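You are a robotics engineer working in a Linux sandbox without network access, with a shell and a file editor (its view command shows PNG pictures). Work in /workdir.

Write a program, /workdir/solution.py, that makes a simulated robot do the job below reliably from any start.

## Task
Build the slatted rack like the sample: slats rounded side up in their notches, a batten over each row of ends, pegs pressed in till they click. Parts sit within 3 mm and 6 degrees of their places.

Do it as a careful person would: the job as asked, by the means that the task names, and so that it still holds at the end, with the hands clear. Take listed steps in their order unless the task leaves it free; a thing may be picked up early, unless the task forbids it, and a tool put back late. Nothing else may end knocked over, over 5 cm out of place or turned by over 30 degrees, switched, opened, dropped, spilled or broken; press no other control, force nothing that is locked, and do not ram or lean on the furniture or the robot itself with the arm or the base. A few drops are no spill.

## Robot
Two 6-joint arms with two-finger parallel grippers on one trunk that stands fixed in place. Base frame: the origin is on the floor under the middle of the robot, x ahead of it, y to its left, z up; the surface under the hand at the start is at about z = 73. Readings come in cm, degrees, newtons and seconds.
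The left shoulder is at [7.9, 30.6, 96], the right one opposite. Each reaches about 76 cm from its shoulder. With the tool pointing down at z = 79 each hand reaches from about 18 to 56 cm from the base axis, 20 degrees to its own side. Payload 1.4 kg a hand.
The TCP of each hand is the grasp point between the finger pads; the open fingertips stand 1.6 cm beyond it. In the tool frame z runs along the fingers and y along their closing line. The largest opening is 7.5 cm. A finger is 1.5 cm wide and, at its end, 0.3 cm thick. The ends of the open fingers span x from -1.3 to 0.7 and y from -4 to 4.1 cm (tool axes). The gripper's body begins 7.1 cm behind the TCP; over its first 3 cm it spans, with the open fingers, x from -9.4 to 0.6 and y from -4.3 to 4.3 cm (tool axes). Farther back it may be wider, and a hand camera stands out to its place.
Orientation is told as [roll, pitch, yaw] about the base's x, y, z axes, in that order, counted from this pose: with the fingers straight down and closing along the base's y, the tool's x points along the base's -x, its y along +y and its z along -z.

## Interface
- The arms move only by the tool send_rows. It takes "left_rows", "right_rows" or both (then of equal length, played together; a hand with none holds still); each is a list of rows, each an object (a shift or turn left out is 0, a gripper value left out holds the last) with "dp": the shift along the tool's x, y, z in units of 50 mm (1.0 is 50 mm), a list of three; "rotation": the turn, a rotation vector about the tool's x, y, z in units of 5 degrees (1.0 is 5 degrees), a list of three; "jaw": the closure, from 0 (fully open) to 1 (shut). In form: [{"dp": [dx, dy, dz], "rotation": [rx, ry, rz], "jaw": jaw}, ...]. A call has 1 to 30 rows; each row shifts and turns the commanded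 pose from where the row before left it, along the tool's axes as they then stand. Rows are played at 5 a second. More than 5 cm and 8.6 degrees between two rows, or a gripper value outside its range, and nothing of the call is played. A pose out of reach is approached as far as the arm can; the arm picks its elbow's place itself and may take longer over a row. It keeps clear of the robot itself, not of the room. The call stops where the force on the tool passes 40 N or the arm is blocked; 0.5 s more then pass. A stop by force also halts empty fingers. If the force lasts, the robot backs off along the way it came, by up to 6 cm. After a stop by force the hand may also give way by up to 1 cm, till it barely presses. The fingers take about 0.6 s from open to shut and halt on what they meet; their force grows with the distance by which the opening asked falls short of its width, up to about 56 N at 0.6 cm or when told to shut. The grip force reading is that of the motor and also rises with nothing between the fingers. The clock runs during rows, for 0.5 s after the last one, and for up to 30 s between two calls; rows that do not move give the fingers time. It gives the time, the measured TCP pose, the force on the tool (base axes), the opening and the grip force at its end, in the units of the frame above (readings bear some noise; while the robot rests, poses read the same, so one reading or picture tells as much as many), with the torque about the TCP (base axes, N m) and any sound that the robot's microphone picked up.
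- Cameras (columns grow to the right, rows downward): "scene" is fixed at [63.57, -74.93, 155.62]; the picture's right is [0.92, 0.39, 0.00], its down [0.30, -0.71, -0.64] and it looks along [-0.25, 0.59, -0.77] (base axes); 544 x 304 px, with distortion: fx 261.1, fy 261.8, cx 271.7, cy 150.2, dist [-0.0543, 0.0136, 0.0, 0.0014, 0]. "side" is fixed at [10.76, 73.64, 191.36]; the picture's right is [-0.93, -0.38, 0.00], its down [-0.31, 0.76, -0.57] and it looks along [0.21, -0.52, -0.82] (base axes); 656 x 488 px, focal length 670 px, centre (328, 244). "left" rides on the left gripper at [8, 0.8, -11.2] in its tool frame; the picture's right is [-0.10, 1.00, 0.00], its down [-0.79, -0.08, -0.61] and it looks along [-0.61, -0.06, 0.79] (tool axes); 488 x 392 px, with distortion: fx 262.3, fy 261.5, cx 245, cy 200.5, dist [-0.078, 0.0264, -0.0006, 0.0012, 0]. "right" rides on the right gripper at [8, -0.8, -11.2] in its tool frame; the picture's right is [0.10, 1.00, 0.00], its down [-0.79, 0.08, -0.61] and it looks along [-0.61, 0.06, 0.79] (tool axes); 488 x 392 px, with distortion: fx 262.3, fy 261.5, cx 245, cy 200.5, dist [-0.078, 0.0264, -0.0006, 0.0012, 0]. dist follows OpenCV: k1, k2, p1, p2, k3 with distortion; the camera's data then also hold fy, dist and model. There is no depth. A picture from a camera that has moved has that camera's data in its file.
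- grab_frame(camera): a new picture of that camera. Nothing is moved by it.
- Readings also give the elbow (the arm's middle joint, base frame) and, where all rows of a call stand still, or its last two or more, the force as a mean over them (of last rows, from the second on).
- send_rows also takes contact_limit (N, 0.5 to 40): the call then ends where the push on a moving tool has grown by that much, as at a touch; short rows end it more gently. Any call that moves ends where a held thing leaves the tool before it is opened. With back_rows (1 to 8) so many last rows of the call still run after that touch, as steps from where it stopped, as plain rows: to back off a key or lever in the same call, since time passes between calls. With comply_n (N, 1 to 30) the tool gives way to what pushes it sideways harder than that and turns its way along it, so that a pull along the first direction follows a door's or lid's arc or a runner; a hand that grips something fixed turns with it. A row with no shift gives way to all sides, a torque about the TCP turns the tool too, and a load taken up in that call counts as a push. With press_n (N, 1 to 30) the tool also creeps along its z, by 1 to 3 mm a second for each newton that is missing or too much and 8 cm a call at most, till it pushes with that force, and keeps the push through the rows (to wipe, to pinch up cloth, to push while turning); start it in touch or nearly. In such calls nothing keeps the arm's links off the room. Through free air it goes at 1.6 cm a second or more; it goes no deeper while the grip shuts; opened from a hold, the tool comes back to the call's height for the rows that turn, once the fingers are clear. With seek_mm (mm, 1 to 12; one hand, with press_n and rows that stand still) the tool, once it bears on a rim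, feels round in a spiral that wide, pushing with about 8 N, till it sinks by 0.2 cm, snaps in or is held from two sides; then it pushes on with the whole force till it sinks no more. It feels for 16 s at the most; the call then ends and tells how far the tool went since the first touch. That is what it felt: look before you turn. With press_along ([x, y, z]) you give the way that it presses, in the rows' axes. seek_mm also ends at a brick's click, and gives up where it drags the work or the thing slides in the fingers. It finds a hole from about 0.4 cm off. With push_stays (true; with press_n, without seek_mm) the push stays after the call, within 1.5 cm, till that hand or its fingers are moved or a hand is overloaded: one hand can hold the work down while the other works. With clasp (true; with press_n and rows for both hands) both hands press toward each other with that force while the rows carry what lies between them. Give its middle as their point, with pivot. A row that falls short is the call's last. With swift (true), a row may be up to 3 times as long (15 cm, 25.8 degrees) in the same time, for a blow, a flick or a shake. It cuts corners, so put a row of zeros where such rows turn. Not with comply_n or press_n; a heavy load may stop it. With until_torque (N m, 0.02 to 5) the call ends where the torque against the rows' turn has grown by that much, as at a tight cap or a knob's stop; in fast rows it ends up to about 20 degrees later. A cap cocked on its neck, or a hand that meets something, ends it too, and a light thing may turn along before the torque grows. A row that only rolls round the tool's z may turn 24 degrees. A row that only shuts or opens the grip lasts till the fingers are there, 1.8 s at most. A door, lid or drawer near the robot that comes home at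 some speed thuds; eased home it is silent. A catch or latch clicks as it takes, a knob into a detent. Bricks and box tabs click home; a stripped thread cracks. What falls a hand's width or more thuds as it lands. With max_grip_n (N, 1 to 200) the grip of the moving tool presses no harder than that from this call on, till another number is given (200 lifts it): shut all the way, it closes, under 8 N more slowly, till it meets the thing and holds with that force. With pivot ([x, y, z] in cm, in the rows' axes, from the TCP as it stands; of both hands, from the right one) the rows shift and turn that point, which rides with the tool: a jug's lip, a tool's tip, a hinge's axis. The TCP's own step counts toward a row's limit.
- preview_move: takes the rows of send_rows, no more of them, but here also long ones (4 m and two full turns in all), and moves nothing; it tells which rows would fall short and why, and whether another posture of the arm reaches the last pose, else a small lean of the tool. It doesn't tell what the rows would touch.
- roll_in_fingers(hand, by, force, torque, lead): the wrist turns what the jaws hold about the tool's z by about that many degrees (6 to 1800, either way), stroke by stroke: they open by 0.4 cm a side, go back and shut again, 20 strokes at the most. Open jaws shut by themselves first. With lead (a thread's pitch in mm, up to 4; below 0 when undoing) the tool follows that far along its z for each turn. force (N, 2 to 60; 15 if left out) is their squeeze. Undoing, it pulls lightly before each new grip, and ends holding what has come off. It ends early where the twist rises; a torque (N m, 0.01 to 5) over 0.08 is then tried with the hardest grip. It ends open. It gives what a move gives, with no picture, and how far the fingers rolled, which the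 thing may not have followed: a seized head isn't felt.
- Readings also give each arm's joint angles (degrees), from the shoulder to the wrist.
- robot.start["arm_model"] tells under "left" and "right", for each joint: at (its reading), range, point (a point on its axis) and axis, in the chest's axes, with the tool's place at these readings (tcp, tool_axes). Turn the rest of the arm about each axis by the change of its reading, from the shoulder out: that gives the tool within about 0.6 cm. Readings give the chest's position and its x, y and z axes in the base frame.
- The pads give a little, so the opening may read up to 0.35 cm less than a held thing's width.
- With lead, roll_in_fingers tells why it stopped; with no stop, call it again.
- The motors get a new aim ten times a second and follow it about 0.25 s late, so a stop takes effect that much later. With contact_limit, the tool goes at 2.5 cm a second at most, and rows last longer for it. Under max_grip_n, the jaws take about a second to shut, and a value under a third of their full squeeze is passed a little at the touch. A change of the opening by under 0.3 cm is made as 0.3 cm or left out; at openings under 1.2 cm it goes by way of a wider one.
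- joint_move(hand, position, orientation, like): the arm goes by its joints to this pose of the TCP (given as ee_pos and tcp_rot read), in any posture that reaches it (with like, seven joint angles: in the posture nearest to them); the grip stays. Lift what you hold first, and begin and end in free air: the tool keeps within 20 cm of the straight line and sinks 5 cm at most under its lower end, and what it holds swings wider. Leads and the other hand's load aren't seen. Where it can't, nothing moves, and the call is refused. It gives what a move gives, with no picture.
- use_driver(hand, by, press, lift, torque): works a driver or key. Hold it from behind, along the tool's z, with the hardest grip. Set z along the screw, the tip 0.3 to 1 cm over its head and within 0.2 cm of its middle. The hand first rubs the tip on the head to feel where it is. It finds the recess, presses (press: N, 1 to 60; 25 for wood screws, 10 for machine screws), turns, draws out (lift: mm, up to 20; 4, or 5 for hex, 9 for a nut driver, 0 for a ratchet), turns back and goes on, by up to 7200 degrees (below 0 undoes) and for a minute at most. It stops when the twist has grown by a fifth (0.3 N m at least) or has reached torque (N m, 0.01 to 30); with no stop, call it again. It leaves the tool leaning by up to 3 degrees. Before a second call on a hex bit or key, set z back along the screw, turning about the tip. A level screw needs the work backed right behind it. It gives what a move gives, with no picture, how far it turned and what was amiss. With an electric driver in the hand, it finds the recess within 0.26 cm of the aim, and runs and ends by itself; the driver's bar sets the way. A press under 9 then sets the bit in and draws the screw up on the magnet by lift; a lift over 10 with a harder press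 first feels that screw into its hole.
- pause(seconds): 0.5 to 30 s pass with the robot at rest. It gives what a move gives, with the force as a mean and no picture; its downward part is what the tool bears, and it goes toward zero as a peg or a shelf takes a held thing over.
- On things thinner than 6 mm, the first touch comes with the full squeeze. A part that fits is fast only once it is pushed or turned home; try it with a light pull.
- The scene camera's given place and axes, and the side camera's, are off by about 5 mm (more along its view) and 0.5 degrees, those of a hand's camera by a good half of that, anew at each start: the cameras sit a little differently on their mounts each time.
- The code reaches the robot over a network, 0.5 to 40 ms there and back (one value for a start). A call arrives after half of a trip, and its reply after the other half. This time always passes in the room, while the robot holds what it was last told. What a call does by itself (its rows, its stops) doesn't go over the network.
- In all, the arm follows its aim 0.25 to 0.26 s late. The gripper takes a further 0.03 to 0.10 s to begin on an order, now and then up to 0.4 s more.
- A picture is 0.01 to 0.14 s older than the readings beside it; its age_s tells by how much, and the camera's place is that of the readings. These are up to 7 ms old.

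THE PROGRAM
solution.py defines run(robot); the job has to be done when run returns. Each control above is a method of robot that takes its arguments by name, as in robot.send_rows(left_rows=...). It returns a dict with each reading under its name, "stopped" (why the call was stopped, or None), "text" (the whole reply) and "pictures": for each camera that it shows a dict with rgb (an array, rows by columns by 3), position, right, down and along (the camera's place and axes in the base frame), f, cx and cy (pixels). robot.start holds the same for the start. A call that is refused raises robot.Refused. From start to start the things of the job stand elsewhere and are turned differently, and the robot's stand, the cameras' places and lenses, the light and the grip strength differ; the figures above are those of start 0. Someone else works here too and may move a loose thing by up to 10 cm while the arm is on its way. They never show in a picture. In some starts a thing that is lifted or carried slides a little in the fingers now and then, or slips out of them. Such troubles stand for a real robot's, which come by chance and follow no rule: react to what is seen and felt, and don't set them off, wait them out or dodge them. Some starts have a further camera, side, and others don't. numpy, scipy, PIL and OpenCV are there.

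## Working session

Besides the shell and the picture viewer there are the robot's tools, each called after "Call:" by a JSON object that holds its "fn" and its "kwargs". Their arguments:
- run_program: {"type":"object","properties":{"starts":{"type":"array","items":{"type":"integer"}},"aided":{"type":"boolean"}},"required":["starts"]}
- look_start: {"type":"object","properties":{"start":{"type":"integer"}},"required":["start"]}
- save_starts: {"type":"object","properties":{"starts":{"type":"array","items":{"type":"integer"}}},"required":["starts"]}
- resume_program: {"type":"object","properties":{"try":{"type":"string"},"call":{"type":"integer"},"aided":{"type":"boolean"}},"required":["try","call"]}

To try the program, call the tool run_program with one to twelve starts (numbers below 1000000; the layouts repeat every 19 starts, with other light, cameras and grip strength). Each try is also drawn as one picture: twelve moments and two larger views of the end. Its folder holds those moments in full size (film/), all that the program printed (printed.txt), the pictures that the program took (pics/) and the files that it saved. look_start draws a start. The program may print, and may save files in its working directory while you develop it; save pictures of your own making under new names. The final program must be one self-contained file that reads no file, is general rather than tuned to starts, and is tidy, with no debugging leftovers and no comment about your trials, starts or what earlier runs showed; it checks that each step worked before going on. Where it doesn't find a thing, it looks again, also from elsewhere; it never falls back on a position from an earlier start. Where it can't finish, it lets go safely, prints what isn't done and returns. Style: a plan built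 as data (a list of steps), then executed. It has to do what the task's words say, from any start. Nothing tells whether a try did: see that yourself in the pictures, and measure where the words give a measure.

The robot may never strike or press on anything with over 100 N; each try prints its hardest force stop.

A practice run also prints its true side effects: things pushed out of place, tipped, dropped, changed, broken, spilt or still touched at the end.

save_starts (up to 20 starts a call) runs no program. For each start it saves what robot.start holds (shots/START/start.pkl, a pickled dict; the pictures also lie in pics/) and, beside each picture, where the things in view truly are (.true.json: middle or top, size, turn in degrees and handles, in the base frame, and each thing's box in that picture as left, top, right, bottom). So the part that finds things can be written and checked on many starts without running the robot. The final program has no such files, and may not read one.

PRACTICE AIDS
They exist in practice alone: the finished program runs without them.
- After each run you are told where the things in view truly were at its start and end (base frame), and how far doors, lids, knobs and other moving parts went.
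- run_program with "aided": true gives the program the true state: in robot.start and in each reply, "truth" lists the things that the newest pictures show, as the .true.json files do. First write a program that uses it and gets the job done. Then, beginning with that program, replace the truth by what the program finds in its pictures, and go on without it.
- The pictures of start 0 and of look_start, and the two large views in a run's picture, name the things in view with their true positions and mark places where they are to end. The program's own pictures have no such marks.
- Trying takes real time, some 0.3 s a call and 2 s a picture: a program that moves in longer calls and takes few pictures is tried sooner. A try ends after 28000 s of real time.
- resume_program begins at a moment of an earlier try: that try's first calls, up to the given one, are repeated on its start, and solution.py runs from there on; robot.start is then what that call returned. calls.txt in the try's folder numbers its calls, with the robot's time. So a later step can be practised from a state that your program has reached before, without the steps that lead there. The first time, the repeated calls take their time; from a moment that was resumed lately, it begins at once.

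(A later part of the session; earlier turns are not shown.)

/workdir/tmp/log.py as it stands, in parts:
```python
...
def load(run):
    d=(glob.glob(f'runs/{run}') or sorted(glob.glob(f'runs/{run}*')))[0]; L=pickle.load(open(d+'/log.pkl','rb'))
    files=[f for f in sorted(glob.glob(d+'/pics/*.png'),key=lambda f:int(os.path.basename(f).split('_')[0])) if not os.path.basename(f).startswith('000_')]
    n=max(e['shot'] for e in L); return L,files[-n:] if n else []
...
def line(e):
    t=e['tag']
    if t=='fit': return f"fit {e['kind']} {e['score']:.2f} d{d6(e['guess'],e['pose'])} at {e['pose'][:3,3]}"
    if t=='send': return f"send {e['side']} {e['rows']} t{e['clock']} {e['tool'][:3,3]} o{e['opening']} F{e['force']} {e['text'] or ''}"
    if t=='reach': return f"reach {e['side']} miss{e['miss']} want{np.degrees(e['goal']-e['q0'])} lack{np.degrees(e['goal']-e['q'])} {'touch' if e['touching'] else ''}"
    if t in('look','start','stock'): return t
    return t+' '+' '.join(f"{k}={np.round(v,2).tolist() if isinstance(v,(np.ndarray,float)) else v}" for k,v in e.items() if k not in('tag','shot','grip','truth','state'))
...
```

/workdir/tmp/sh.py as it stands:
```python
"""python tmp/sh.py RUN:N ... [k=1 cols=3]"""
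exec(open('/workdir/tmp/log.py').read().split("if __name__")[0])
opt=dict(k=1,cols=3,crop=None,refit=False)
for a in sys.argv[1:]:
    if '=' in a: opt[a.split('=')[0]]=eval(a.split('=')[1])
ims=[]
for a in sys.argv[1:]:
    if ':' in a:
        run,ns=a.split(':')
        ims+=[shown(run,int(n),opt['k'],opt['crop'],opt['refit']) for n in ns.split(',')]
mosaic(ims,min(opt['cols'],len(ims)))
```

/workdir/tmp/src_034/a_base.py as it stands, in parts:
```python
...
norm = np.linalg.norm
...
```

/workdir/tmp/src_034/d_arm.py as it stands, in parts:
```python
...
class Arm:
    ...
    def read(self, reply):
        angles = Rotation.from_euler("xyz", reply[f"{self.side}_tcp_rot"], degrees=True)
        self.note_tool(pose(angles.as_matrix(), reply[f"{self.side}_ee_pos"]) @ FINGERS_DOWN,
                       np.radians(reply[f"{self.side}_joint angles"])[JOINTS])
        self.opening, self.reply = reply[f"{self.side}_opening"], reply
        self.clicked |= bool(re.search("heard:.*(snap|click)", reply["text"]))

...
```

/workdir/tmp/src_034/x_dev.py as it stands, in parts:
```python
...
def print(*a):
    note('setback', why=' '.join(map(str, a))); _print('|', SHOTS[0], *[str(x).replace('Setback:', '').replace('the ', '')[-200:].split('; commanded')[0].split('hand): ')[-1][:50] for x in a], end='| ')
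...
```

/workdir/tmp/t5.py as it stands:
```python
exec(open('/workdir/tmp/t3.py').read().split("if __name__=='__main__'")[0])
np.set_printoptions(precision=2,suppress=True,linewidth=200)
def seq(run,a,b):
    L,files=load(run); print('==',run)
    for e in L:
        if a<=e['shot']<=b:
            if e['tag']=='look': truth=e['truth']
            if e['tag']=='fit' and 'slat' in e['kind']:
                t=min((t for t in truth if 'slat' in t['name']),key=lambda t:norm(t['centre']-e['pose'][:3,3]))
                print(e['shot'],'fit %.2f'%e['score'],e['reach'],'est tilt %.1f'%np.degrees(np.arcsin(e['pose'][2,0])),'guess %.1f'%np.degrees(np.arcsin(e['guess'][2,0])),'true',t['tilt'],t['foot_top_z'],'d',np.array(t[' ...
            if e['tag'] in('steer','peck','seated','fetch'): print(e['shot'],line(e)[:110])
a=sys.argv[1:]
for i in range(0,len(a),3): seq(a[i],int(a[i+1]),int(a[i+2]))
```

```bash
cd /workdir; cat > tmp/t12.py <<'E'
exec(open('/workdir/tmp/log.py').read().split("if __name__")[0])
np.set_printoptions(precision=1,suppress=True,linewidth=200)
for run in sys.argv[1:]:
  for d in sorted(glob.glob(f'runs/{run}*')):
    L,files=load(d.split('/')[-1]); fits=[]
    for e in L:
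        if e['tag']=='look' and e['truth']: truth=e['truth']
        if e['tag']=='fit' and e['kind']=='peg': fits.append(e)
        if e['tag'] in('fetch','relay'): f=e
        if e['tag']=='tilt':
            p=min((t for t in truth if 'peg' in t['name']),key=lambda t:norm(t['centre']-e['at']))
            print(d[-2:],e['shot'],f['tag'],f['yaw'],f['lean'],'true',90-p['tilt'],'seen',[(round(-np.degrees(np.arcsin(x['pose'][2,0])),1).item(),round(float(x['score']),2)) for x in fits[-3:]],'dz %.2f'%e['dz'])
E
python tmp/t12.py 034
```

```text
14 122 fetch 180 -39 true 11 seen [(5.9, 0.0), (7.2, 0.91), (7.4, 0.85)] dz 0.28
14 129 relay 0 10 true 1 seen [(89.6, 0.85), (-2.0, 0.89), (-2.1, 0.63)] dz 0.21
14 132 fetch 180 -39 true 11 seen [(-0.1, 1.0), (7.0, 0.46), (6.7, 0.39)] dz 0.42
14 140 relay 90 -10 true 11 seen [(89.6, 0.69), (6.5, 0.65), (5.2, 0.79)] dz 0.15
14 143 fetch 180 -39 true 11 seen [(0.1, 0.71), (6.8, 0.52), (7.0, 0.42)] dz 0.41
14 150 relay 270 25 true 1 seen [(89.3, 0.77), (-0.6, 0.77), (-0.8, 0.74)] dz 0.23
14 153 fetch 180 -39 true 11 seen [(0.2, 0.66), (7.6, 0.47), (7.8, 0.5)] dz 0.42
15 297 relay 180 -10 true 11 seen [(-2.4, 0.27), (8.3, 0.32), (11.6, 0.37)] dz 0.38
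15 300 fetch 180 -39 true 11 seen [(12.5, 0.97), (8.5, 0.71), (8.5, 0.72)] dz 0.61
15 308 relay 0 10 true 1 seen [(89.6, 0.67), (-0.7, 0.85), (-0.7, 0.86)] dz 0.26
15 311 fetch 180 -39 true 11 seen [(-0.6, 1.0), (8.4, 0.72), (7.7, 0.74)] dz 0.53
15 338 fetch 0 30 true 1 seen [(7.9, 0.52), (-1.0, 0.53), (-0.2, 0.45)] dz 0.05
15 346 relay 0 -10 true 11 seen [(88.5, 0.67), (9.6, 0.89), (9.4, 0.64)] dz 2.89
15 371 relay 0 -10 true 11 seen [(-3.9, 0.24), (9.8, 0.87), (8.4, 0.91)] dz 2.90
15 384 relay 180 -10 true 11 seen [(3.4, 0.05), (14.4, 0.6), (14.9, 0.41)] dz 0.87
15 387 fetch 180 -30 true 11 seen [(12.8, 0.85), (8.2, 0.44), (9.1, 0.69)] dz 0.15
17 97 fetch 180 -30 true 1 seen [(2.9, 0.35), (3.4, 0.8), (6.5, 0.76)] dz 0.35
18 122 fetch 180 -39 true 11 seen [(0.4, 0.34), (8.9, 0.5), (7.6, 0.7)] dz 0.49
18 129 relay 180 -10 true 23 seen [(89.4, 0.93), (16.3, 0.79), (16.8, 0.89)] dz 0.19
18 132 fetch 180 -39 true 11 seen [(12.2, 0.71), (8.0, 0.55), (7.9, 0.67)] dz 0.37
18 149 fetch 180 -30 true 11 seen [(5.5, 0.38), (7.1, 0.75), (7.3, 0.64)] dz 0.28
18 157 relay 90 10 true 1 seen [(89.7, 0.91), (4.3, 0.24), (4.4, 0.64)] dz 0.03
18 160 fetch 180 -39 true 11 seen [(1.6, 0.66), (7.2, 0.52), (6.8, 0.54)] dz 0.17
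20 119 fetch 180 -39 true 1 seen [(7.4, 0.42), (-3.3, 0.43), (-3.7, 0.58)] dz 0.78
21 126 fetch 180 -39 true 11 seen [(11.3, 0.32), (9.2, 0.83), (8.2, 0.69)] dz 0.43
21 133 relay 0 -10 true 11 seen [(89.6, 0.77), (9.6, 0.93), (9.6, 0.75)] dz 0.20
21 136 fetch 180 -30 true 11 seen [(11.5, 0.63), (8.0, 0.77), (7.6, 0.79)] dz 0.08
21 163 relay 180 -10 true 1 seen [(-13.0, 0.47), (7.0, 0.91), (6.5, 0.57)] dz 0.19
21 166 fetch 180 -30 true 11 seen [(12.5, 0.71), (6.9, 0.54), (8.1, 0.64)] dz 0.16
24 132 fetch 0 30 true 1 seen [(-1.2, 0.26), (-1.8, 0.59), (-3.2, 0.62)] dz 0.13
24 163 relay 0 10 true 11 seen [(-1.7, 0.37), (9.2, 0.76), (8.6, 0.56)] dz 0.45
24 166 fetch 180 -39 true 11 seen [(11.8, 0.49), (6.9, 0.68), (7.8, 0.8)] dz 0.45
24 174 fetch 0 30 true 11 seen [(89.8, 0.73), (9.5, 0.74), (9.4, 0.65)] dz 0.16
24 181 relay 90 38 true 1 seen [(89.1, 1.0), (2.6, 0.51), (2.0, 0.6)] dz 0.05
24 184 fetch 180 -30 true 11 seen [(0.2, 0.61), (8.8, 0.45), (8.1, 0.68)] dz 0.04
```

```bash
cd /workdir; python tmp/t5.py 034_start23 115 117 034_start23 166 166 034_start23 187 187 034_start14 67 68 034_start21 26 26; python tmp/sh.py 034_start23:117,166,187 034_start14:68 k=3 cols=4 "crop=(165,0,325,260)"
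```

```text
== 034_start23
115 fit 0.44 4 est tilt -0.5 guess -0.5 true 1 [74.9, 76.3] d [ 0.84  0.58 -0.23]
115 fit 1.00 10 est tilt 0.1 guess -0.5 true 1 [74.9, 76.3] d [ 0.79  0.56 -0.3 ]
115 peck miss=[[0.03, 0.03, 0.36], [0.03, 0.1, 0.45]]
116 fit 1.00 10 est tilt -0.2 guess -0.2 true 0 [74.8, 76.0] d [ 0.83  0.59 -0.25]
116 seated miss=[[0.06, 0.08, 0.07], [0.06, 0.03, 0.07]]
116 fetch side=left cost=1.0 least=0.0 along=-5 yaw=0 lean=22 at=[52.04, 26.93, 73.01]
117 fit 0.31 20 est tilt 1.0 guess 0.2 true 0 [73.0, 74.2] d [ 0.77  0.48 -0.3 ]
== 034_start23
166 fit 0.33 20 est tilt 0.9 guess 0.3 true 0 [73.0, 74.2] d [ 1.12  0.44 -0.25]
== 034_start23
187 fit 0.33 20 est tilt 0.9 guess 0.3 true 0 [73.0, 74.2] d [ 0.8   0.46 -0.25]
== 034_start14
67 fit 0.88 10 est tilt 0.5 guess 0.0 true 0 [74.8, 76.0] d [-0.34 -0.12  0.03]
67 seated miss=[[0.04, -0.02, -0.06], [0.04, -0.03, 0.11]]
67 fetch side=left cost=0.0 least=0.0 along=-4 yaw=0 lean=22 at=[42.22, 41.45, 72.7]
68 fit 0.00 20 est tilt -0.0 guess -0.0 true 0 [73.0, 74.2] d [-6.65 -4.87  0.3 ]
== 034_start21
26 fit 0.00 20 est tilt -0.0 guess -0.0 true 0 [73.0, 74.2] d [ 0.72 -5.39 -0.54]
```

View /workdir/tmp/a.png

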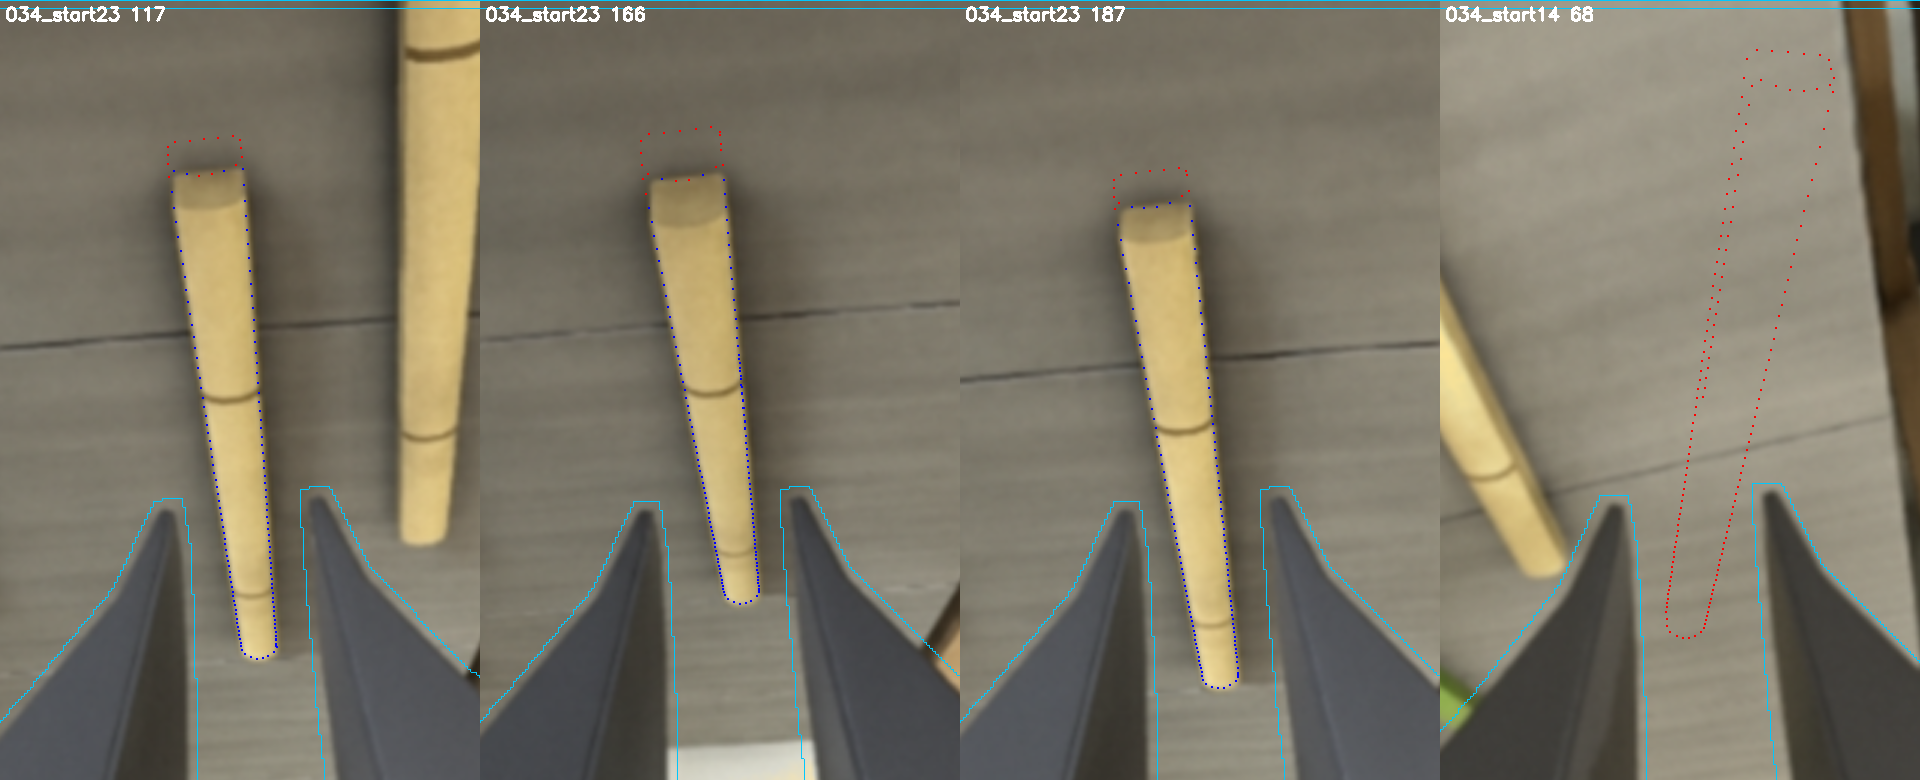

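```bash
cd /workdir; python tmp/t2.py 034_start16 152 152 | cut -c1-210 | head -24; python tmp/t2.py 034_start15 242 242 | cut -c1-210 | head; cat > tmp/t13.py <<'E'
exec(open('/workdir/tmp/log.py').read().split("if __name__")[0])
np.set_printoptions(precision=2,suppress=True,linewidth=200)
R=[];leads=[]
for d in sorted(glob.glob('runs/034*')):
    L,files=load(d.split('/')[-1])
    for e in L:
        if e['tag']=='send': s=e
        if e['tag']=='reach' and not e['touching']:
            R.append((int(d[-2:]),e['shot'],e['pace'],np.degrees(e['q'][2]),norm(e['miss']),e['miss'][2],s['force'][2],norm(s['force']),abs(e['goal']-e['q']).max(),s['tool'][2,3])); leads.append(e['lead'])
R=np.array(R); leads=np.degrees(leads)
for p in sorted(set(R[:,2])):
    a=R[R[:,2]==p]; print(p,len(a),'miss',np.percentile(a[:,4],[50,90,99,99.8]),'z',np.percentile(a[:,5],[.2,1,50,99,99.8]),'Fz',np.percentile(a[:,6],[1,50,90,99,99.8]),'lack',np.percentile(a[:,8],[50,99,99.8]))
print(R[(R[:,5]>.9)&(R[:,2]<1)][:30]); print(np.percentile(leads,[.5,50,99.5],axis=0))
E
python tmp/t13.py
```

```text
== 034_start16
152 steer miss=[[0.47, -0.06, 0.64], [0.45, 0.03, 0.94]]
152 send 4 [45.9 -1.1 77.1] F [0.6, 2.8, 28.1] lag [ 1.1  9.   4.3 -2.9 -3.5  0.4] 
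152 send 3 [45.9 -1.1 77.1] F [0.5, 2.4, 29.5] lag [ 1.2  9.5  4.2 -2.7 -3.6  0.3] 
152 send 7 [45.8 -1.  76.9] F [0.4, 4.2, 27.5] lag [ 1.2  9.7  4.3  0.2 -4.   1.4] 
152 send 6 [45.8 -1.  76.7] F [-3.0, 5.3, 28.5] lag [ 1.2  9.5  4.7 -2.3 -4.3  1.1] 
152 send 30 [46.2 -1.  77.7] F [0.3, 0.6, 1.7] lag None ['stopped in row 7 (left hand): the arm was blocked (hand on something outside); the command']
152 setback why=Setback: stopped in row 7 (left hand): the arm was blocked (hand on something outside); the commanded pose is now the measured one
152 send 20 [40.2 14.1 77.7] F [2.0, -5.3, 7.6] lag [-1.1  1.7  2.5  5.3  4.5 -2.5] 
152 setback why=Setback: the left arm is held back
152 send 6 [34.4 17.5 77.3] F [0.9, 0.2, 10.7] lag [ 0.3  1.8  1.8 -0.3  1.1  0.5] 
152 send 10 [34.3 17.5 76.6] F [0.3, 0.3, 4.0] lag None ['stopped in row 9 (left hand): the force on the tool passed its limit at 44 N (the readings']
152 setback why=Setback: stopped in row 9 (left hand): the force on the tool passed its limit at 44 N (the readings are from after the stop); the commanded pose is now the measured one
152 send 30 [28.2 21.8 77.3] F [0.3, -7.4, 16.8] lag [ -4.7   3.2   3.5  -7.7   3.9 -31. ] 
152 send 12 [27.4 23.8 75.8] F [-1.1, -6.9, 16.0] lag [-1.   1.8  0.7 -9.   5.9 -5. ] 
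152 setback why=Setback: the left arm is held back
152 send 10 [28.7 26.2 75.8] F [-5.0, -1.8, 16.1] lag [-0.4  2.3 -0.1 -8.6  2.1 -1.1] 
152 setback why=Setback: the left arm is held back
152 send 9 [30.1 26.6 75.4] F [-0.8, 0.1, 11.2] lag [-0.3  2.1  0.2 -5.8  0.5 -0.4] 
152 setback why=Setback: the left arm is held back
152 send 10 [29.1 26.8 75.7] F [-2.9, -0.9, 17.5] lag [-0.1  2.8  0.7 -7.2  0.4 -1. ] 
152 setback why=Setback: the left arm is held back
152 send 10 [29.4 26.6 75.8] F [-3.1, 2.2, 15.8] lag [ 0.1  2.3  0.3 -7.9  0.  -0.7] 
152 setback why=Setback: the left arm is held back
== 034_start15
242 send 20 [ 57.  -16.1  80.7] F [-1.1, 0.7, -0.5] lag [ 0.8 -2.9  6.3 -3.2 -1.7  0.4] 
242 setback why=Setback: the right arm is held back
242 send 21 [34.7 -9.9 79.4] F [2.5, 1.1, -0.9] lag [ 0.3 -1.1  0.5 -1.1 -0.2  0.4] 
242 send 7 [ 35.4 -10.6  75.6] F [-0.8, 1.4, 0.6] lag [-0.1  0.4  0.4 -1.1 -0.1  0.2] 
242 send 4 [ 35.5 -10.5  74.9] F [-1.2, -1.1, 2.1] lag [-0.3  0.7 -0.3 -0.6 -0.1  0.3] 
242 send 3 [ 35.5 -10.5  74.9] F [-0.4, -1.0, 1.4] lag [-0.3  0.7 -0.3 -0.6 -0.1  0.3] 
242 send 8 [ 34.9 -10.7  79.2] F [-0.4, -0.2, -1.0] lag [ 0.1 -0.7 -1.   1.  -0.4  0.3] 
242 send 19 [ 28.6 -35.6  98.7] F [-0.4, -0.1, -1.5] lag [-0.4 -0.7 -0.7  0.6  0.3  0.5] 
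242 send 2 [29.1 36.  98.9] F [0.6, -0.2, -0.2] lag [-0.3  0.4  0.4  0.7 -0.4 -0.3] 
0.12 1319 miss [0.21 0.59 1.96 2.29] z [-0.67 -0.47  0.02  1.82  2.28] Fz [-1.9   0.3   3.04 18.8  27.72] lack [0.01 0.04 0.06]
0.3 301 miss [0.3  0.73 1.45 1.74] z [-1.33 -1.17 -0.21  0.22  0.76] Fz [-2.5  -1.1  -0.2   1.7   3.18] lack [0.01 0.02 0.05]
0.5 359 miss [0.2  0.39 1.12 2.55] z [-1.49 -0.5  -0.02  0.62  0.73] Fz [-1.5   0.4   1.4   2.47  6.76] lack [0.01 0.04 0.06]
1.0 2742 miss [0.22 0.44 1.06 1.51] z [-1.36 -0.84  0.01  0.44  0.54] Fz [-2.3  0.1  1.2  1.9  2.1] lack [0.01 0.03 0.04]
[[ 13.   154.     0.12  93.07   1.44   1.28   4.2    4.32   0.02  78.18]
 [ 13.   154.     0.12  93.47   1.51   1.23   4.5    4.69   0.02  78.13]
 [ 13.   199.     0.12  66.5    1.44   1.14   1.     3.26   0.02  78.4 ]
 [ 13.   199.     0.12  67.17   1.31   1.07   3.6    3.99   0.02  78.33]
 [ 13.   199.     0.12  67.27   1.26   1.03   4.7    4.97   0.02  78.29]
 [ 13.   199.     0.12  67.32   1.25   1.02   5.6    5.64   0.02  78.28]
 [ 13.   199.     0.12  62.54   0.98   0.95   5.8    8.51   0.02  78.29]
 [ 15.   346.     0.12  83.66   2.29   2.28  12.1   12.61   0.06  77.45]
 [ 15.   346.     0.12  83.77   2.28   2.27  13.8   14.02   0.06  77.43]
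 [ 15.   346.     0.12  83.72   2.27   2.27  15.    15.44   0.06  77.43]
 [ 15.   346.     0.12  83.96   2.27   2.27  15.6   15.85   0.06  77.44]
 [ 15.   371.     0.12  83.01   2.33   2.32  12.    12.01   0.07  77.37]
 [ 15.   371.     0.12  82.99   2.33   2.32  13.2   13.3    0.07  77.37]
 [ 15.   371.     0.12  83.05   2.29   2.29  15.9   15.96   0.06  77.34]
 [ 15.   371.     0.12  83.27   2.28   2.28  16.3   16.48   0.06  77.33]
 [ 19.   210.     0.12  87.64   1.92   1.84  11.1   11.38   0.04  76.78]
 [ 19.   210.     0.12  88.21   1.92   1.83   9.4    9.83   0.04  76.77]
 [ 19.   210.     0.12  88.5    1.89   1.79  10.    10.73   0.04  76.73]
 [ 19.   210.     0.12  88.24   2.08   1.8   10.8   11.59   0.04  76.74]
 [ 19.   222.     0.12 100.25   2.29   1.87   7.5    8.22   0.03  76.8 ]
 [ 19.   222.     0.12 100.34   2.26   1.83   9.4    9.69   0.03  76.76]
 [ 19.   222.     0.12 100.4    2.22   1.78   9.4    9.84   0.03  76.71]
 [ 19.   222.     0.12 100.46   2.19   1.73  12.1   12.54   0.03  76.66]
 [ 19.   234.     0.12  88.02   1.86   1.85  10.9   11.97   0.04  76.78]
 [ 19.   234.     0.12  88.56   1.94   1.81  11.2   11.42   0.04  76.74]
 [ 19.   234.     0.12  88.28   1.96   1.81  10.9   11.82   0.04  76.74]
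 [ 19.   234.     0.12  88.23   1.96   1.78  13.1   14.07   0.04  76.72]
 [ 19.   246.     0.12  59.4    1.86   1.76   9.5    9.57   0.03  76.71]
 [ 19.   246.     0.12  59.36   1.83   1.72   9.4    9.76   0.03  76.67]
 [ 19.   246.     0.12  60.21   1.75   1.65  13.4   13.97   0.03  76.59]]
[[[-1.06 -2.18 -1.72 -2.79 -1.36 -1.5 ]
  [-0.45 -0.85 -0.6  -1.26 -0.49 -0.64]]

 [[-0.28 -0.75 -0.49 -0.48 -0.4  -0.33]
  [ 0.29  0.66  0.45  0.32  0.35  0.33]]

 [[ 0.11  0.83  2.37  0.41  0.17  0.24]
  [ 1.16  3.99  3.3   1.22  1.51  1.17]]]
```

```bash
cd /workdir; cat > tmp/t14.py <<'E'
exec(open('/workdir/tmp/log.py').read().split("if __name__")[0])
np.set_printoptions(precision=1,suppress=True,linewidth=200)
L,files=load('034_start20'); last=None
for e in L:
    if 100<e['shot']<=130:
        if e['tag'] in('place','push','fetch'): print(e['shot'],line(e)[:120])
        if e['tag'] in('send','look') and e['truth']:
            b=[(t['centre'],t['yaw']) for t in e['truth'] if 'batten' in t['name'] and t['centre'][0]>50]
            if b and b!=last: print(e['shot'],e['tag'],e['side'],e.get('rows'),e['tool'][:3,3] if 'tool' in e else '',b); last=b
E
python tmp/t14.py | tail -22; cat tmp/stock.py; cat tmp/lib.py | head -8
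```

```text
122 send right 13 [ 64.  -16.4  81.6] [([66.6, 0.0, 76.6], -95.0)]
123 send right 16 [ 64.4 -16.5  81.5] [([65.8, 0.0, 76.6], -91.0)]
123 send right 16 [ 64.4 -16.5  82.7] [([65.9, 0.0, 76.6], -91.0)]
123 send right 13 [ 64.5 -16.6  81.5] [([65.2, 0.0, 76.6], -87.0)]
123 send right 16 [ 64.5 -16.6  82.8] [([65.0, 0.0, 76.6], -86.0)]
123 send right 7 [ 64.  -16.   81.5] [([64.4, 0.0, 76.6], -83.0)]
123 send right 16 [ 64.  -16.   82.6] [([64.1, 0.0, 76.6], -81.0)]
126 send right 13 [ 65.7 -16.2  81.5] [([63.8, -0.1, 76.6], -79.0)]
126 send right 14 [ 65.8 -16.2  82.7] [([63.3, -0.2, 76.6], -77.0)]
126 send right 7 [ 66.  -16.6  81.5] [([62.8, -0.4, 76.6], -74.0)]
126 send right 14 [ 66.  -16.6  82.7] [([62.6, -0.4, 76.6], -73.0)]
126 send right 13 [ 65.6 -16.   81.5] [([61.8, -0.8, 76.6], -68.0)]
126 send right 15 [ 65.6 -16.   82.4] [([61.6, -0.9, 76.6], -67.0)]
129 send right 8 [ 66.9 -15.9  81.8] [([61.7, -0.9, 76.6], -67.0)]
130 send right 11 [ 67.3 -15.9  81.7] [([61.5, -1.0, 76.6], -66.0)]
130 send right 6 [ 67.4 -16.3  81.8] [([61.5, -1.1, 76.6], -66.0)]
130 send right 6 [ 66.9 -16.2  82.4] [([61.5, -1.0, 76.6], -66.0)]
130 send right 6 [ 67.6 -16.2  81.3] [([61.3, -1.3, 77.5], -64.0)]
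130 send right 10 [ 68.1 -16.   83.8] [([61.1, -1.4, 76.6], -63.0)]
130 send right 10 [ 67.2 -15.7  81. ] [([61.7, -1.5, 79.0], -64.0)]
130 send right 19 [ 64.  -16.   81.1] [([60.7, -1.6, 77.0], -61.0)]
130 send right 1 [ 63.6 -15.8  78.7] [([60.7, -1.7, 77.0], -61.0)]
"""python tmp/stock.py RUN [all]: redoes list_loose_parts on the logged lookouts of stocks and compares with the truth"""
exec(open('/workdir/tmp/log.py').read().split("if __name__")[0])
from multiprocessing import Pool
def stocks(run):
    L,files=load(run); out=[]; last=0
    for i,e in enumerate(L):
        if e['tag']!='stock': continue
        j=max([k for k in range(i) if L[k]['tag'] in('setback','place','start','stock')])
        views={}
        for f in L[j:i]:
            if f['tag']=='fit' and f['kind']=='frame' and tuple(f['doubt'])[0]==.4: views[f['number']]=f
        for f in L[j:i]:
            if f['tag']=='fit' and f['kind']!='frame' and f['number'] in views: views[f['number']]=dict(f,kind='frame')
        tr={}
        for f in L[j:i]:
            if f['tag']=='look' and f.get('truth'):
                for t in f['truth']: tr[t['name'],tuple(t['centre'])]=t
        out.append((e,views,list(tr.values())))
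    return out,files
def bench_of(e):
    b=Bench.__new__(Bench); th=[Thing(*t) for t in e['things']]; b.frame=th[0]; b.site=b.frame.pose; b.table=e['table']; b.loose=[]; b.built={}; b.clicked=set(); b.mirages=[]
    for t in th[1:]:
        w=inverse(b.frame.pose)@t.pose
        p=[p for p in PLACES if p.kind==t.kind and norm(p.pose[:3,3]-w[:3,3])<1.5]
        if p: b.built[p[0]]=w
    return b
def one(run):
    out,files=stocks(run); res=[]
    for e,views,tr in (out if len(sys.argv)>2 else out[:1]):
        b=bench_of(e); sights=[view_of(f,files) for f in views.values()]; log=[]
        globals()['note']=lambda tag,**k: log.append(k)
        t0=time.time(); list_loose_parts(b,sights); truth=true_things(tr); txt=''
        A=b.frame.pose@inverse([t for t in truth if t.kind=='frame'][0].pose)
        for t in truth: t.pose=A@t.pose
        def true(k): return any(t.kind==k['kind'] and norm(t.centre[:2]-(k['x'],k['y']))<3.2 for t in truth)
        for t in truth:
            if t.kind!='frame' and not any(s.kind==t.kind and norm(s.centre[:2]-t.centre[:2])<3.2 for s in b.things()): txt+=f' MISS {t.kind}{t.centre[:2]}'
        for s in b.loose:
            if not any(s.kind==t.kind and norm(s.centre[:2]-t.centre[:2])<3.2 for t in truth): txt+=f' FALSE {s.kind}{s.centre[:2]}'
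        res.append((run,e['shot'],txt,[(k['kind'],true(k),k['likelihood'],k['score'],k['x'],k['y']) for k in log],time.time()-t0))
    return res
if __name__=='__main__':
    R=sum(Pool(2).map(one,[d.split('/')[1] for d in sorted(glob.glob(f'runs/{sys.argv[1]}*'))]),[])
    for r in R:
        if r[2]: print(r[0],r[1],r[2])
    print('time',np.mean([r[4] for r in R]))
    for kind in ('batten','green slat','pale slat','peg'):
        for ok in(True,False):
            v=sorted([(c[2]*(.5+c[3]),c[2],c[3],c[4],c[5],r[0].split('start')[1]) for r in R for c in r[3] if c[0]==kind and c[1]==ok],reverse=not ok)
            print(kind,ok,len(v),' '.join(f'{m:.2f}({l:.2f},{s:.2f}|{n}:{x:.0f},{y:.0f})' for m,l,s,x,y,n in v[:5]))
import sys,pickle,glob,json,time,os
os.chdir('/workdir')
for f in sorted(glob.glob('src/[a-w]_*.py')): exec(compile(open(f).read(),f,'exec'))
np.set_printoptions(precision=2,suppress=True,linewidth=170)
def mosaic(ims,cols,path='tmp/a.png',k=1):
    ims=[cv2.resize(i,None,fx=k,fy=k,interpolation=cv2.INTER_CUBIC if k>1 else cv2.INTER_AREA) if k!=1 else i for i in ims]
    while len(ims)%cols: ims.append(ims[0]*0)
    cv2.imwrite(path,np.vstack([np.hstack(ims[i:i+cols]) for i in range(0,len(ims),cols)])[:,:,::-1])
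```

```bash
cd /workdir && wc -l src/*.py && cat src/a_base.py src/b_shapes.py
```

```text
   74 src/a_base.py
  140 src/b_shapes.py
  297 src/c_vision.py
  274 src/d_arm.py
  377 src/e_bench.py
  611 src/f_steps.py
  104 src/g_plan.py
   61 src/x_dev.py
 1938 total
"""Builds the slatted rack: nine slats, two battens, four pegs.

Lengths are in cm. A pose is a 4 x 4 matrix. The hand cameras find every part by fitting
its drawing to the edges in a picture, and steer it to its place relative to the frame.
"""
import itertools
import re

import cv2
import numpy as np
from scipy.optimize import least_squares
from scipy.spatial import ConvexHull
from scipy.spatial.transform import Rotation

norm = np.linalg.norm


class Setback(Exception):
    """A step did not work out; it may be tried again."""


# ---------------------------------------------------------------- poses

def pose(rotation=np.eye(3), position=(0, 0, 0)):
    matrix = np.eye(4)
    matrix[:3, :3], matrix[:3, 3] = rotation, position
    return matrix


def shift(x=0.0, y=0.0, z=0.0):
    return pose(position=(x, y, z))


def twist(vector):
    """The pose for a shift (first three numbers) and a rotation vector (last three)."""
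    return pose(cv2.Rodrigues(np.array(vector[3:], float))[0], vector[:3])


def turn(axis, degrees):
    return twist(np.radians(degrees) * np.eye(6)[3 + "xyz".index(axis)])


def untwist(matrix):
    return np.r_[matrix[:3, 3], Rotation.from_matrix(matrix[:3, :3]).as_rotvec()]


def inverse(matrix):
    return pose(matrix[:3, :3].T, -matrix[:3, :3].T @ matrix[:3, 3])


def apply(matrix, points):
    return np.asarray(points, float) @ matrix[:3, :3].T + matrix[:3, 3]


def squared_up(rotation):
    left, _, right = np.linalg.svd(rotation)
    return left @ right


def heading(matrix):
    return np.degrees(np.arctan2(matrix[1, 0], matrix[0, 0]))


def blend(start, end, share):
    return start @ twist(untwist(inverse(start) @ end) * share)


FINGERS_DOWN = pose(np.diag([-1.0, 1.0, -1.0]))


def hand_pose(position, yaw=0.0, lean=0.0, roll=0.0):
    """A tool pose; with a positive lean the fingers point ahead and the camera sinks."""
    return shift(*position) @ turn("z", yaw) @ turn("y", -lean) @ turn("x", roll) @ FINGERS_DOWN


# ---------------------------------------------------------------- drawings of the parts

class Shape:
    """Convex solids of one colour, with points along their edges and holes (x, y, z, radius)."""

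    def __init__(self, solids, colour, holes=(), gap=0.5):
        self.colour, self.holes = np.log(colour), holes
        self.solids, self.corners = solids, np.vstack(solids)
        faces, points, tangents = [], [], []
        for corners in map(np.array, solids):
            hull = ConvexHull(corners)
            faces.append(np.unique(hull.equations.round(6), axis=0))
            for i, triangle in enumerate(hull.simplices):
                for k, j in enumerate(hull.neighbors[i]):
                    if i < j and norm(hull.equations[i] - hull.equations[j]) > 1e-4:
                        a, b = corners[np.delete(triangle, k)]
                        count = int(norm(b - a) / gap + 0.7)
                        points += [a + (b - a) * (n + 0.5) / count for n in range(count)]
                        tangents += [(b - a) / norm(b - a)] * count
        for (x, y, z, radius), angle in itertools.product(holes, np.arange(16) * np.pi / 8):
            points.append((x + radius * np.cos(angle), y + radius * np.sin(angle), z))
            tangents.append((-np.sin(angle), np.cos(angle), 0))
        self.points, self.tangents = np.array(points), np.array(tangents)
        self.faces = faces
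        self.bounds = np.array([(np.min(solid, 0), np.max(solid, 0)) for solid in solids])

    def cast(self, origin, rays):
        """How far each ray goes to the shape, the normal there, and whether it is in a hole."""
        depth, normal = np.full(len(rays), np.inf), np.zeros((len(rays), 3))
        slabs = (self.bounds - origin).astype(np.float32)[..., None] / rays.T.astype(np.float32)
        near, far = slabs.min(1).max(1), slabs.max(1).min(1)
        for faces, passing in zip(self.faces, (near <= far) & (far > 0)):
            i = np.flatnonzero(passing)
            if len(i):
                slope = rays[i] @ faces[:, :3].T
                reach = -(faces[:, :3] @ origin + faces[:, 3]) / slope
                entries = np.where(slope < 0, reach, -np.inf)
                entry, leave = entries.max(1), np.where(slope > 0, reach, np.inf).min(1)
                hit = (0 < entry) & (entry < leave) & (entry < depth[i])
                depth[i[hit]], normal[i[hit]] = entry[hit], faces[entries[hit].argmax(1), :3]
        spot = origin + np.minimum(depth, 1e3)[:, None] * rays
        hollow = np.zeros(len(rays), bool)
        for x, y, z, radius in self.holes:
            hollow |= (norm(spot[:, :2] - (x, y), axis=1) < radius) & (abs(spot[:, 2] - z) < 0.01)
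        return depth, normal, hollow


def box(xs, ys, zs):
    return np.array(list(itertools.product(xs, ys, zs)), float)


def turned(*profile):
    """A solid turned about x from (x, radius) pairs."""
    angles = np.arange(20) * np.pi / 10
    return np.array([(x, r * np.cos(a), r * np.sin(a)) for x, r in profile for a in angles])


TABLE_COLOUR, HOLE_COLOUR = np.log((140, 135, 120)), np.log((35, 24, 16))
FRAME_HALF, FRAME_TOP, NOTCH_FLOOR, NOTCH_PITCH = (10.0, 17.6), 3.0, 1.75, 3.359
HOLE_X, HOLE_Y = 8.6, 16.32
SLAT_HALF, SLAT_TOP, BATTEN_HALF, BATTEN_TOP = 9.3, 1.2, 17.6, 1.1
PEG_HEAD, PEG_TIP, PEG_RADIUS, PEG_RESTS = 0.7, 3.5, 0.9, (0, 12.5)
WIDTH = {"green slat": 2.0, "pale slat": 1.3, "batten": 2.4, "peg": 2 * PEG_RADIUS}
PATTERN = (["green slat"] + ["pale slat"] * 3) * 2 + ["green slat"]
NOTCH_Y = (np.arange(len(PATTERN)) - len(PATTERN) // 2) * NOTCH_PITCH


def frame_shape():
    (half_x, half_y), rail, wall, bar = FRAME_HALF, 7.2, 9.425, 15.05
    halves = np.array([WIDTH[kind] / 2 + 0.07 for kind in PATTERN])
    solids = []
    for s in (-1, 1):
        solids.append(box((-half_x, half_x), (s * bar, s * half_y), (0, FRAME_TOP)))
        solids.append(box((s * rail, s * half_x), (-bar, bar), (0, NOTCH_FLOOR)))
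        solids.append(box((s * wall, s * half_x), (-bar, bar), (NOTCH_FLOOR, FRAME_TOP)))
        for tooth in zip(np.r_[-bar, NOTCH_Y + halves], np.r_[NOTCH_Y - halves, bar]):
            crown = tooth + np.array([0.12, -0.12]) * (np.abs(tooth) < bar)
            solids.append(np.vstack([box((s * rail, s * wall), tooth, (NOTCH_FLOOR, FRAME_TOP - 0.18)),
                                     box((s * rail, s * wall), crown, [FRAME_TOP])]))
    holes = [(x, y, FRAME_TOP, 0.45) for x in (-HOLE_X, HOLE_X) for y in (-HOLE_Y, HOLE_Y)]
    return Shape(solids, (150, 105, 68), holes, gap=0.7)


def slat_shape(width, colour, side=0.85):
    across = np.linspace(-1, 1, 7)
    outline = [(-1, 0), (1, 0)] + list(zip(across, SLAT_TOP - (SLAT_TOP - side) * across ** 2))
    corners = [(x, y * width / 2, z) for x in (-SLAT_HALF, SLAT_HALF) for y, z in outline]
    return Shape([corners], colour, gap=0.3)


def batten_shape(hole=0.48):
    half = WIDTH["batten"] / 2
    solid = box((-BATTEN_HALF, BATTEN_HALF), (-half, half), (0, BATTEN_TOP))
    return Shape([solid], (130, 88, 65), [(x, 0, BATTEN_TOP, hole) for x in (-HOLE_Y, HOLE_Y)], 0.4)


def peg_shape(top=0.7, chamfer=0.3, under=PEG_HEAD, shank=0.37, taper=0.4, tip=0.22):
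    head = turned((-PEG_HEAD, top), (chamfer - PEG_HEAD, PEG_RADIUS), (under, PEG_RADIUS))
    stem = turned((under, shank), (PEG_TIP - taper, shank), (PEG_TIP, tip))
    return Shape([head, stem], (190, 150, 95), gap=0.15)


SHAPES = {"frame": frame_shape(), "batten": batten_shape(), "peg": peg_shape(),
          "green slat": slat_shape(WIDTH["green slat"], (120, 150, 55)),
          "pale slat": slat_shape(WIDTH["pale slat"], (215, 195, 130))}


def finger_solids(opening, sections):
    """Both fingers, from their cross sections (z, far x, near x, inner y, outer y)."""
    rings = [box(xs, ys, [z]) for z, xs, ys in ((s[0], s[1:3], s[3:]) for s in sections)]
    pieces = [np.vstack(pair) + (0, opening / 2, 0) for pair in zip(rings, rings[1:])]
    return pieces + [piece * (1, -1, 1) for piece in pieces]


def fingertips_shape():
    shape = Shape(finger_solids(FULL_OPENING, FINGER[:3]), (45, 45, 43), gap=0.2)
    low = shape.points[:, 2] > -2.2
    shape.points, shape.tangents = shape.points[low], shape.tangents[low]
    return shape


FULL_OPENING = 7.5
FINGER = [(1.6, -0.62, 0.6, 0, 0.27), (-1.14, -2.67, 0.67, 0, 0.69), (-3.5, -4.56, 0.62, 0.13, 1.7),
          (-4.8, -5.6, 0.6, 0.2, 2.35), (-6.4, -7, 0.6, 0.3, 2.5)]
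PALM = box((-9.4, 0.6), (-4.4, 4.4), (-10.1, -6.4))
SHAPES["fingertips"] = fingertips_shape()


class Thing:
    """A part of some kind at some pose; score tells how well its edges were found."""

    def __init__(self, kind, where, score=0.0, certainty=None):
        self.kind, self.pose, self.score, self.certainty = kind, where, score, certainty
        self.shape = SHAPES[kind]

    @property
    def centre(self):
        return self.pose[:3, 3]
```

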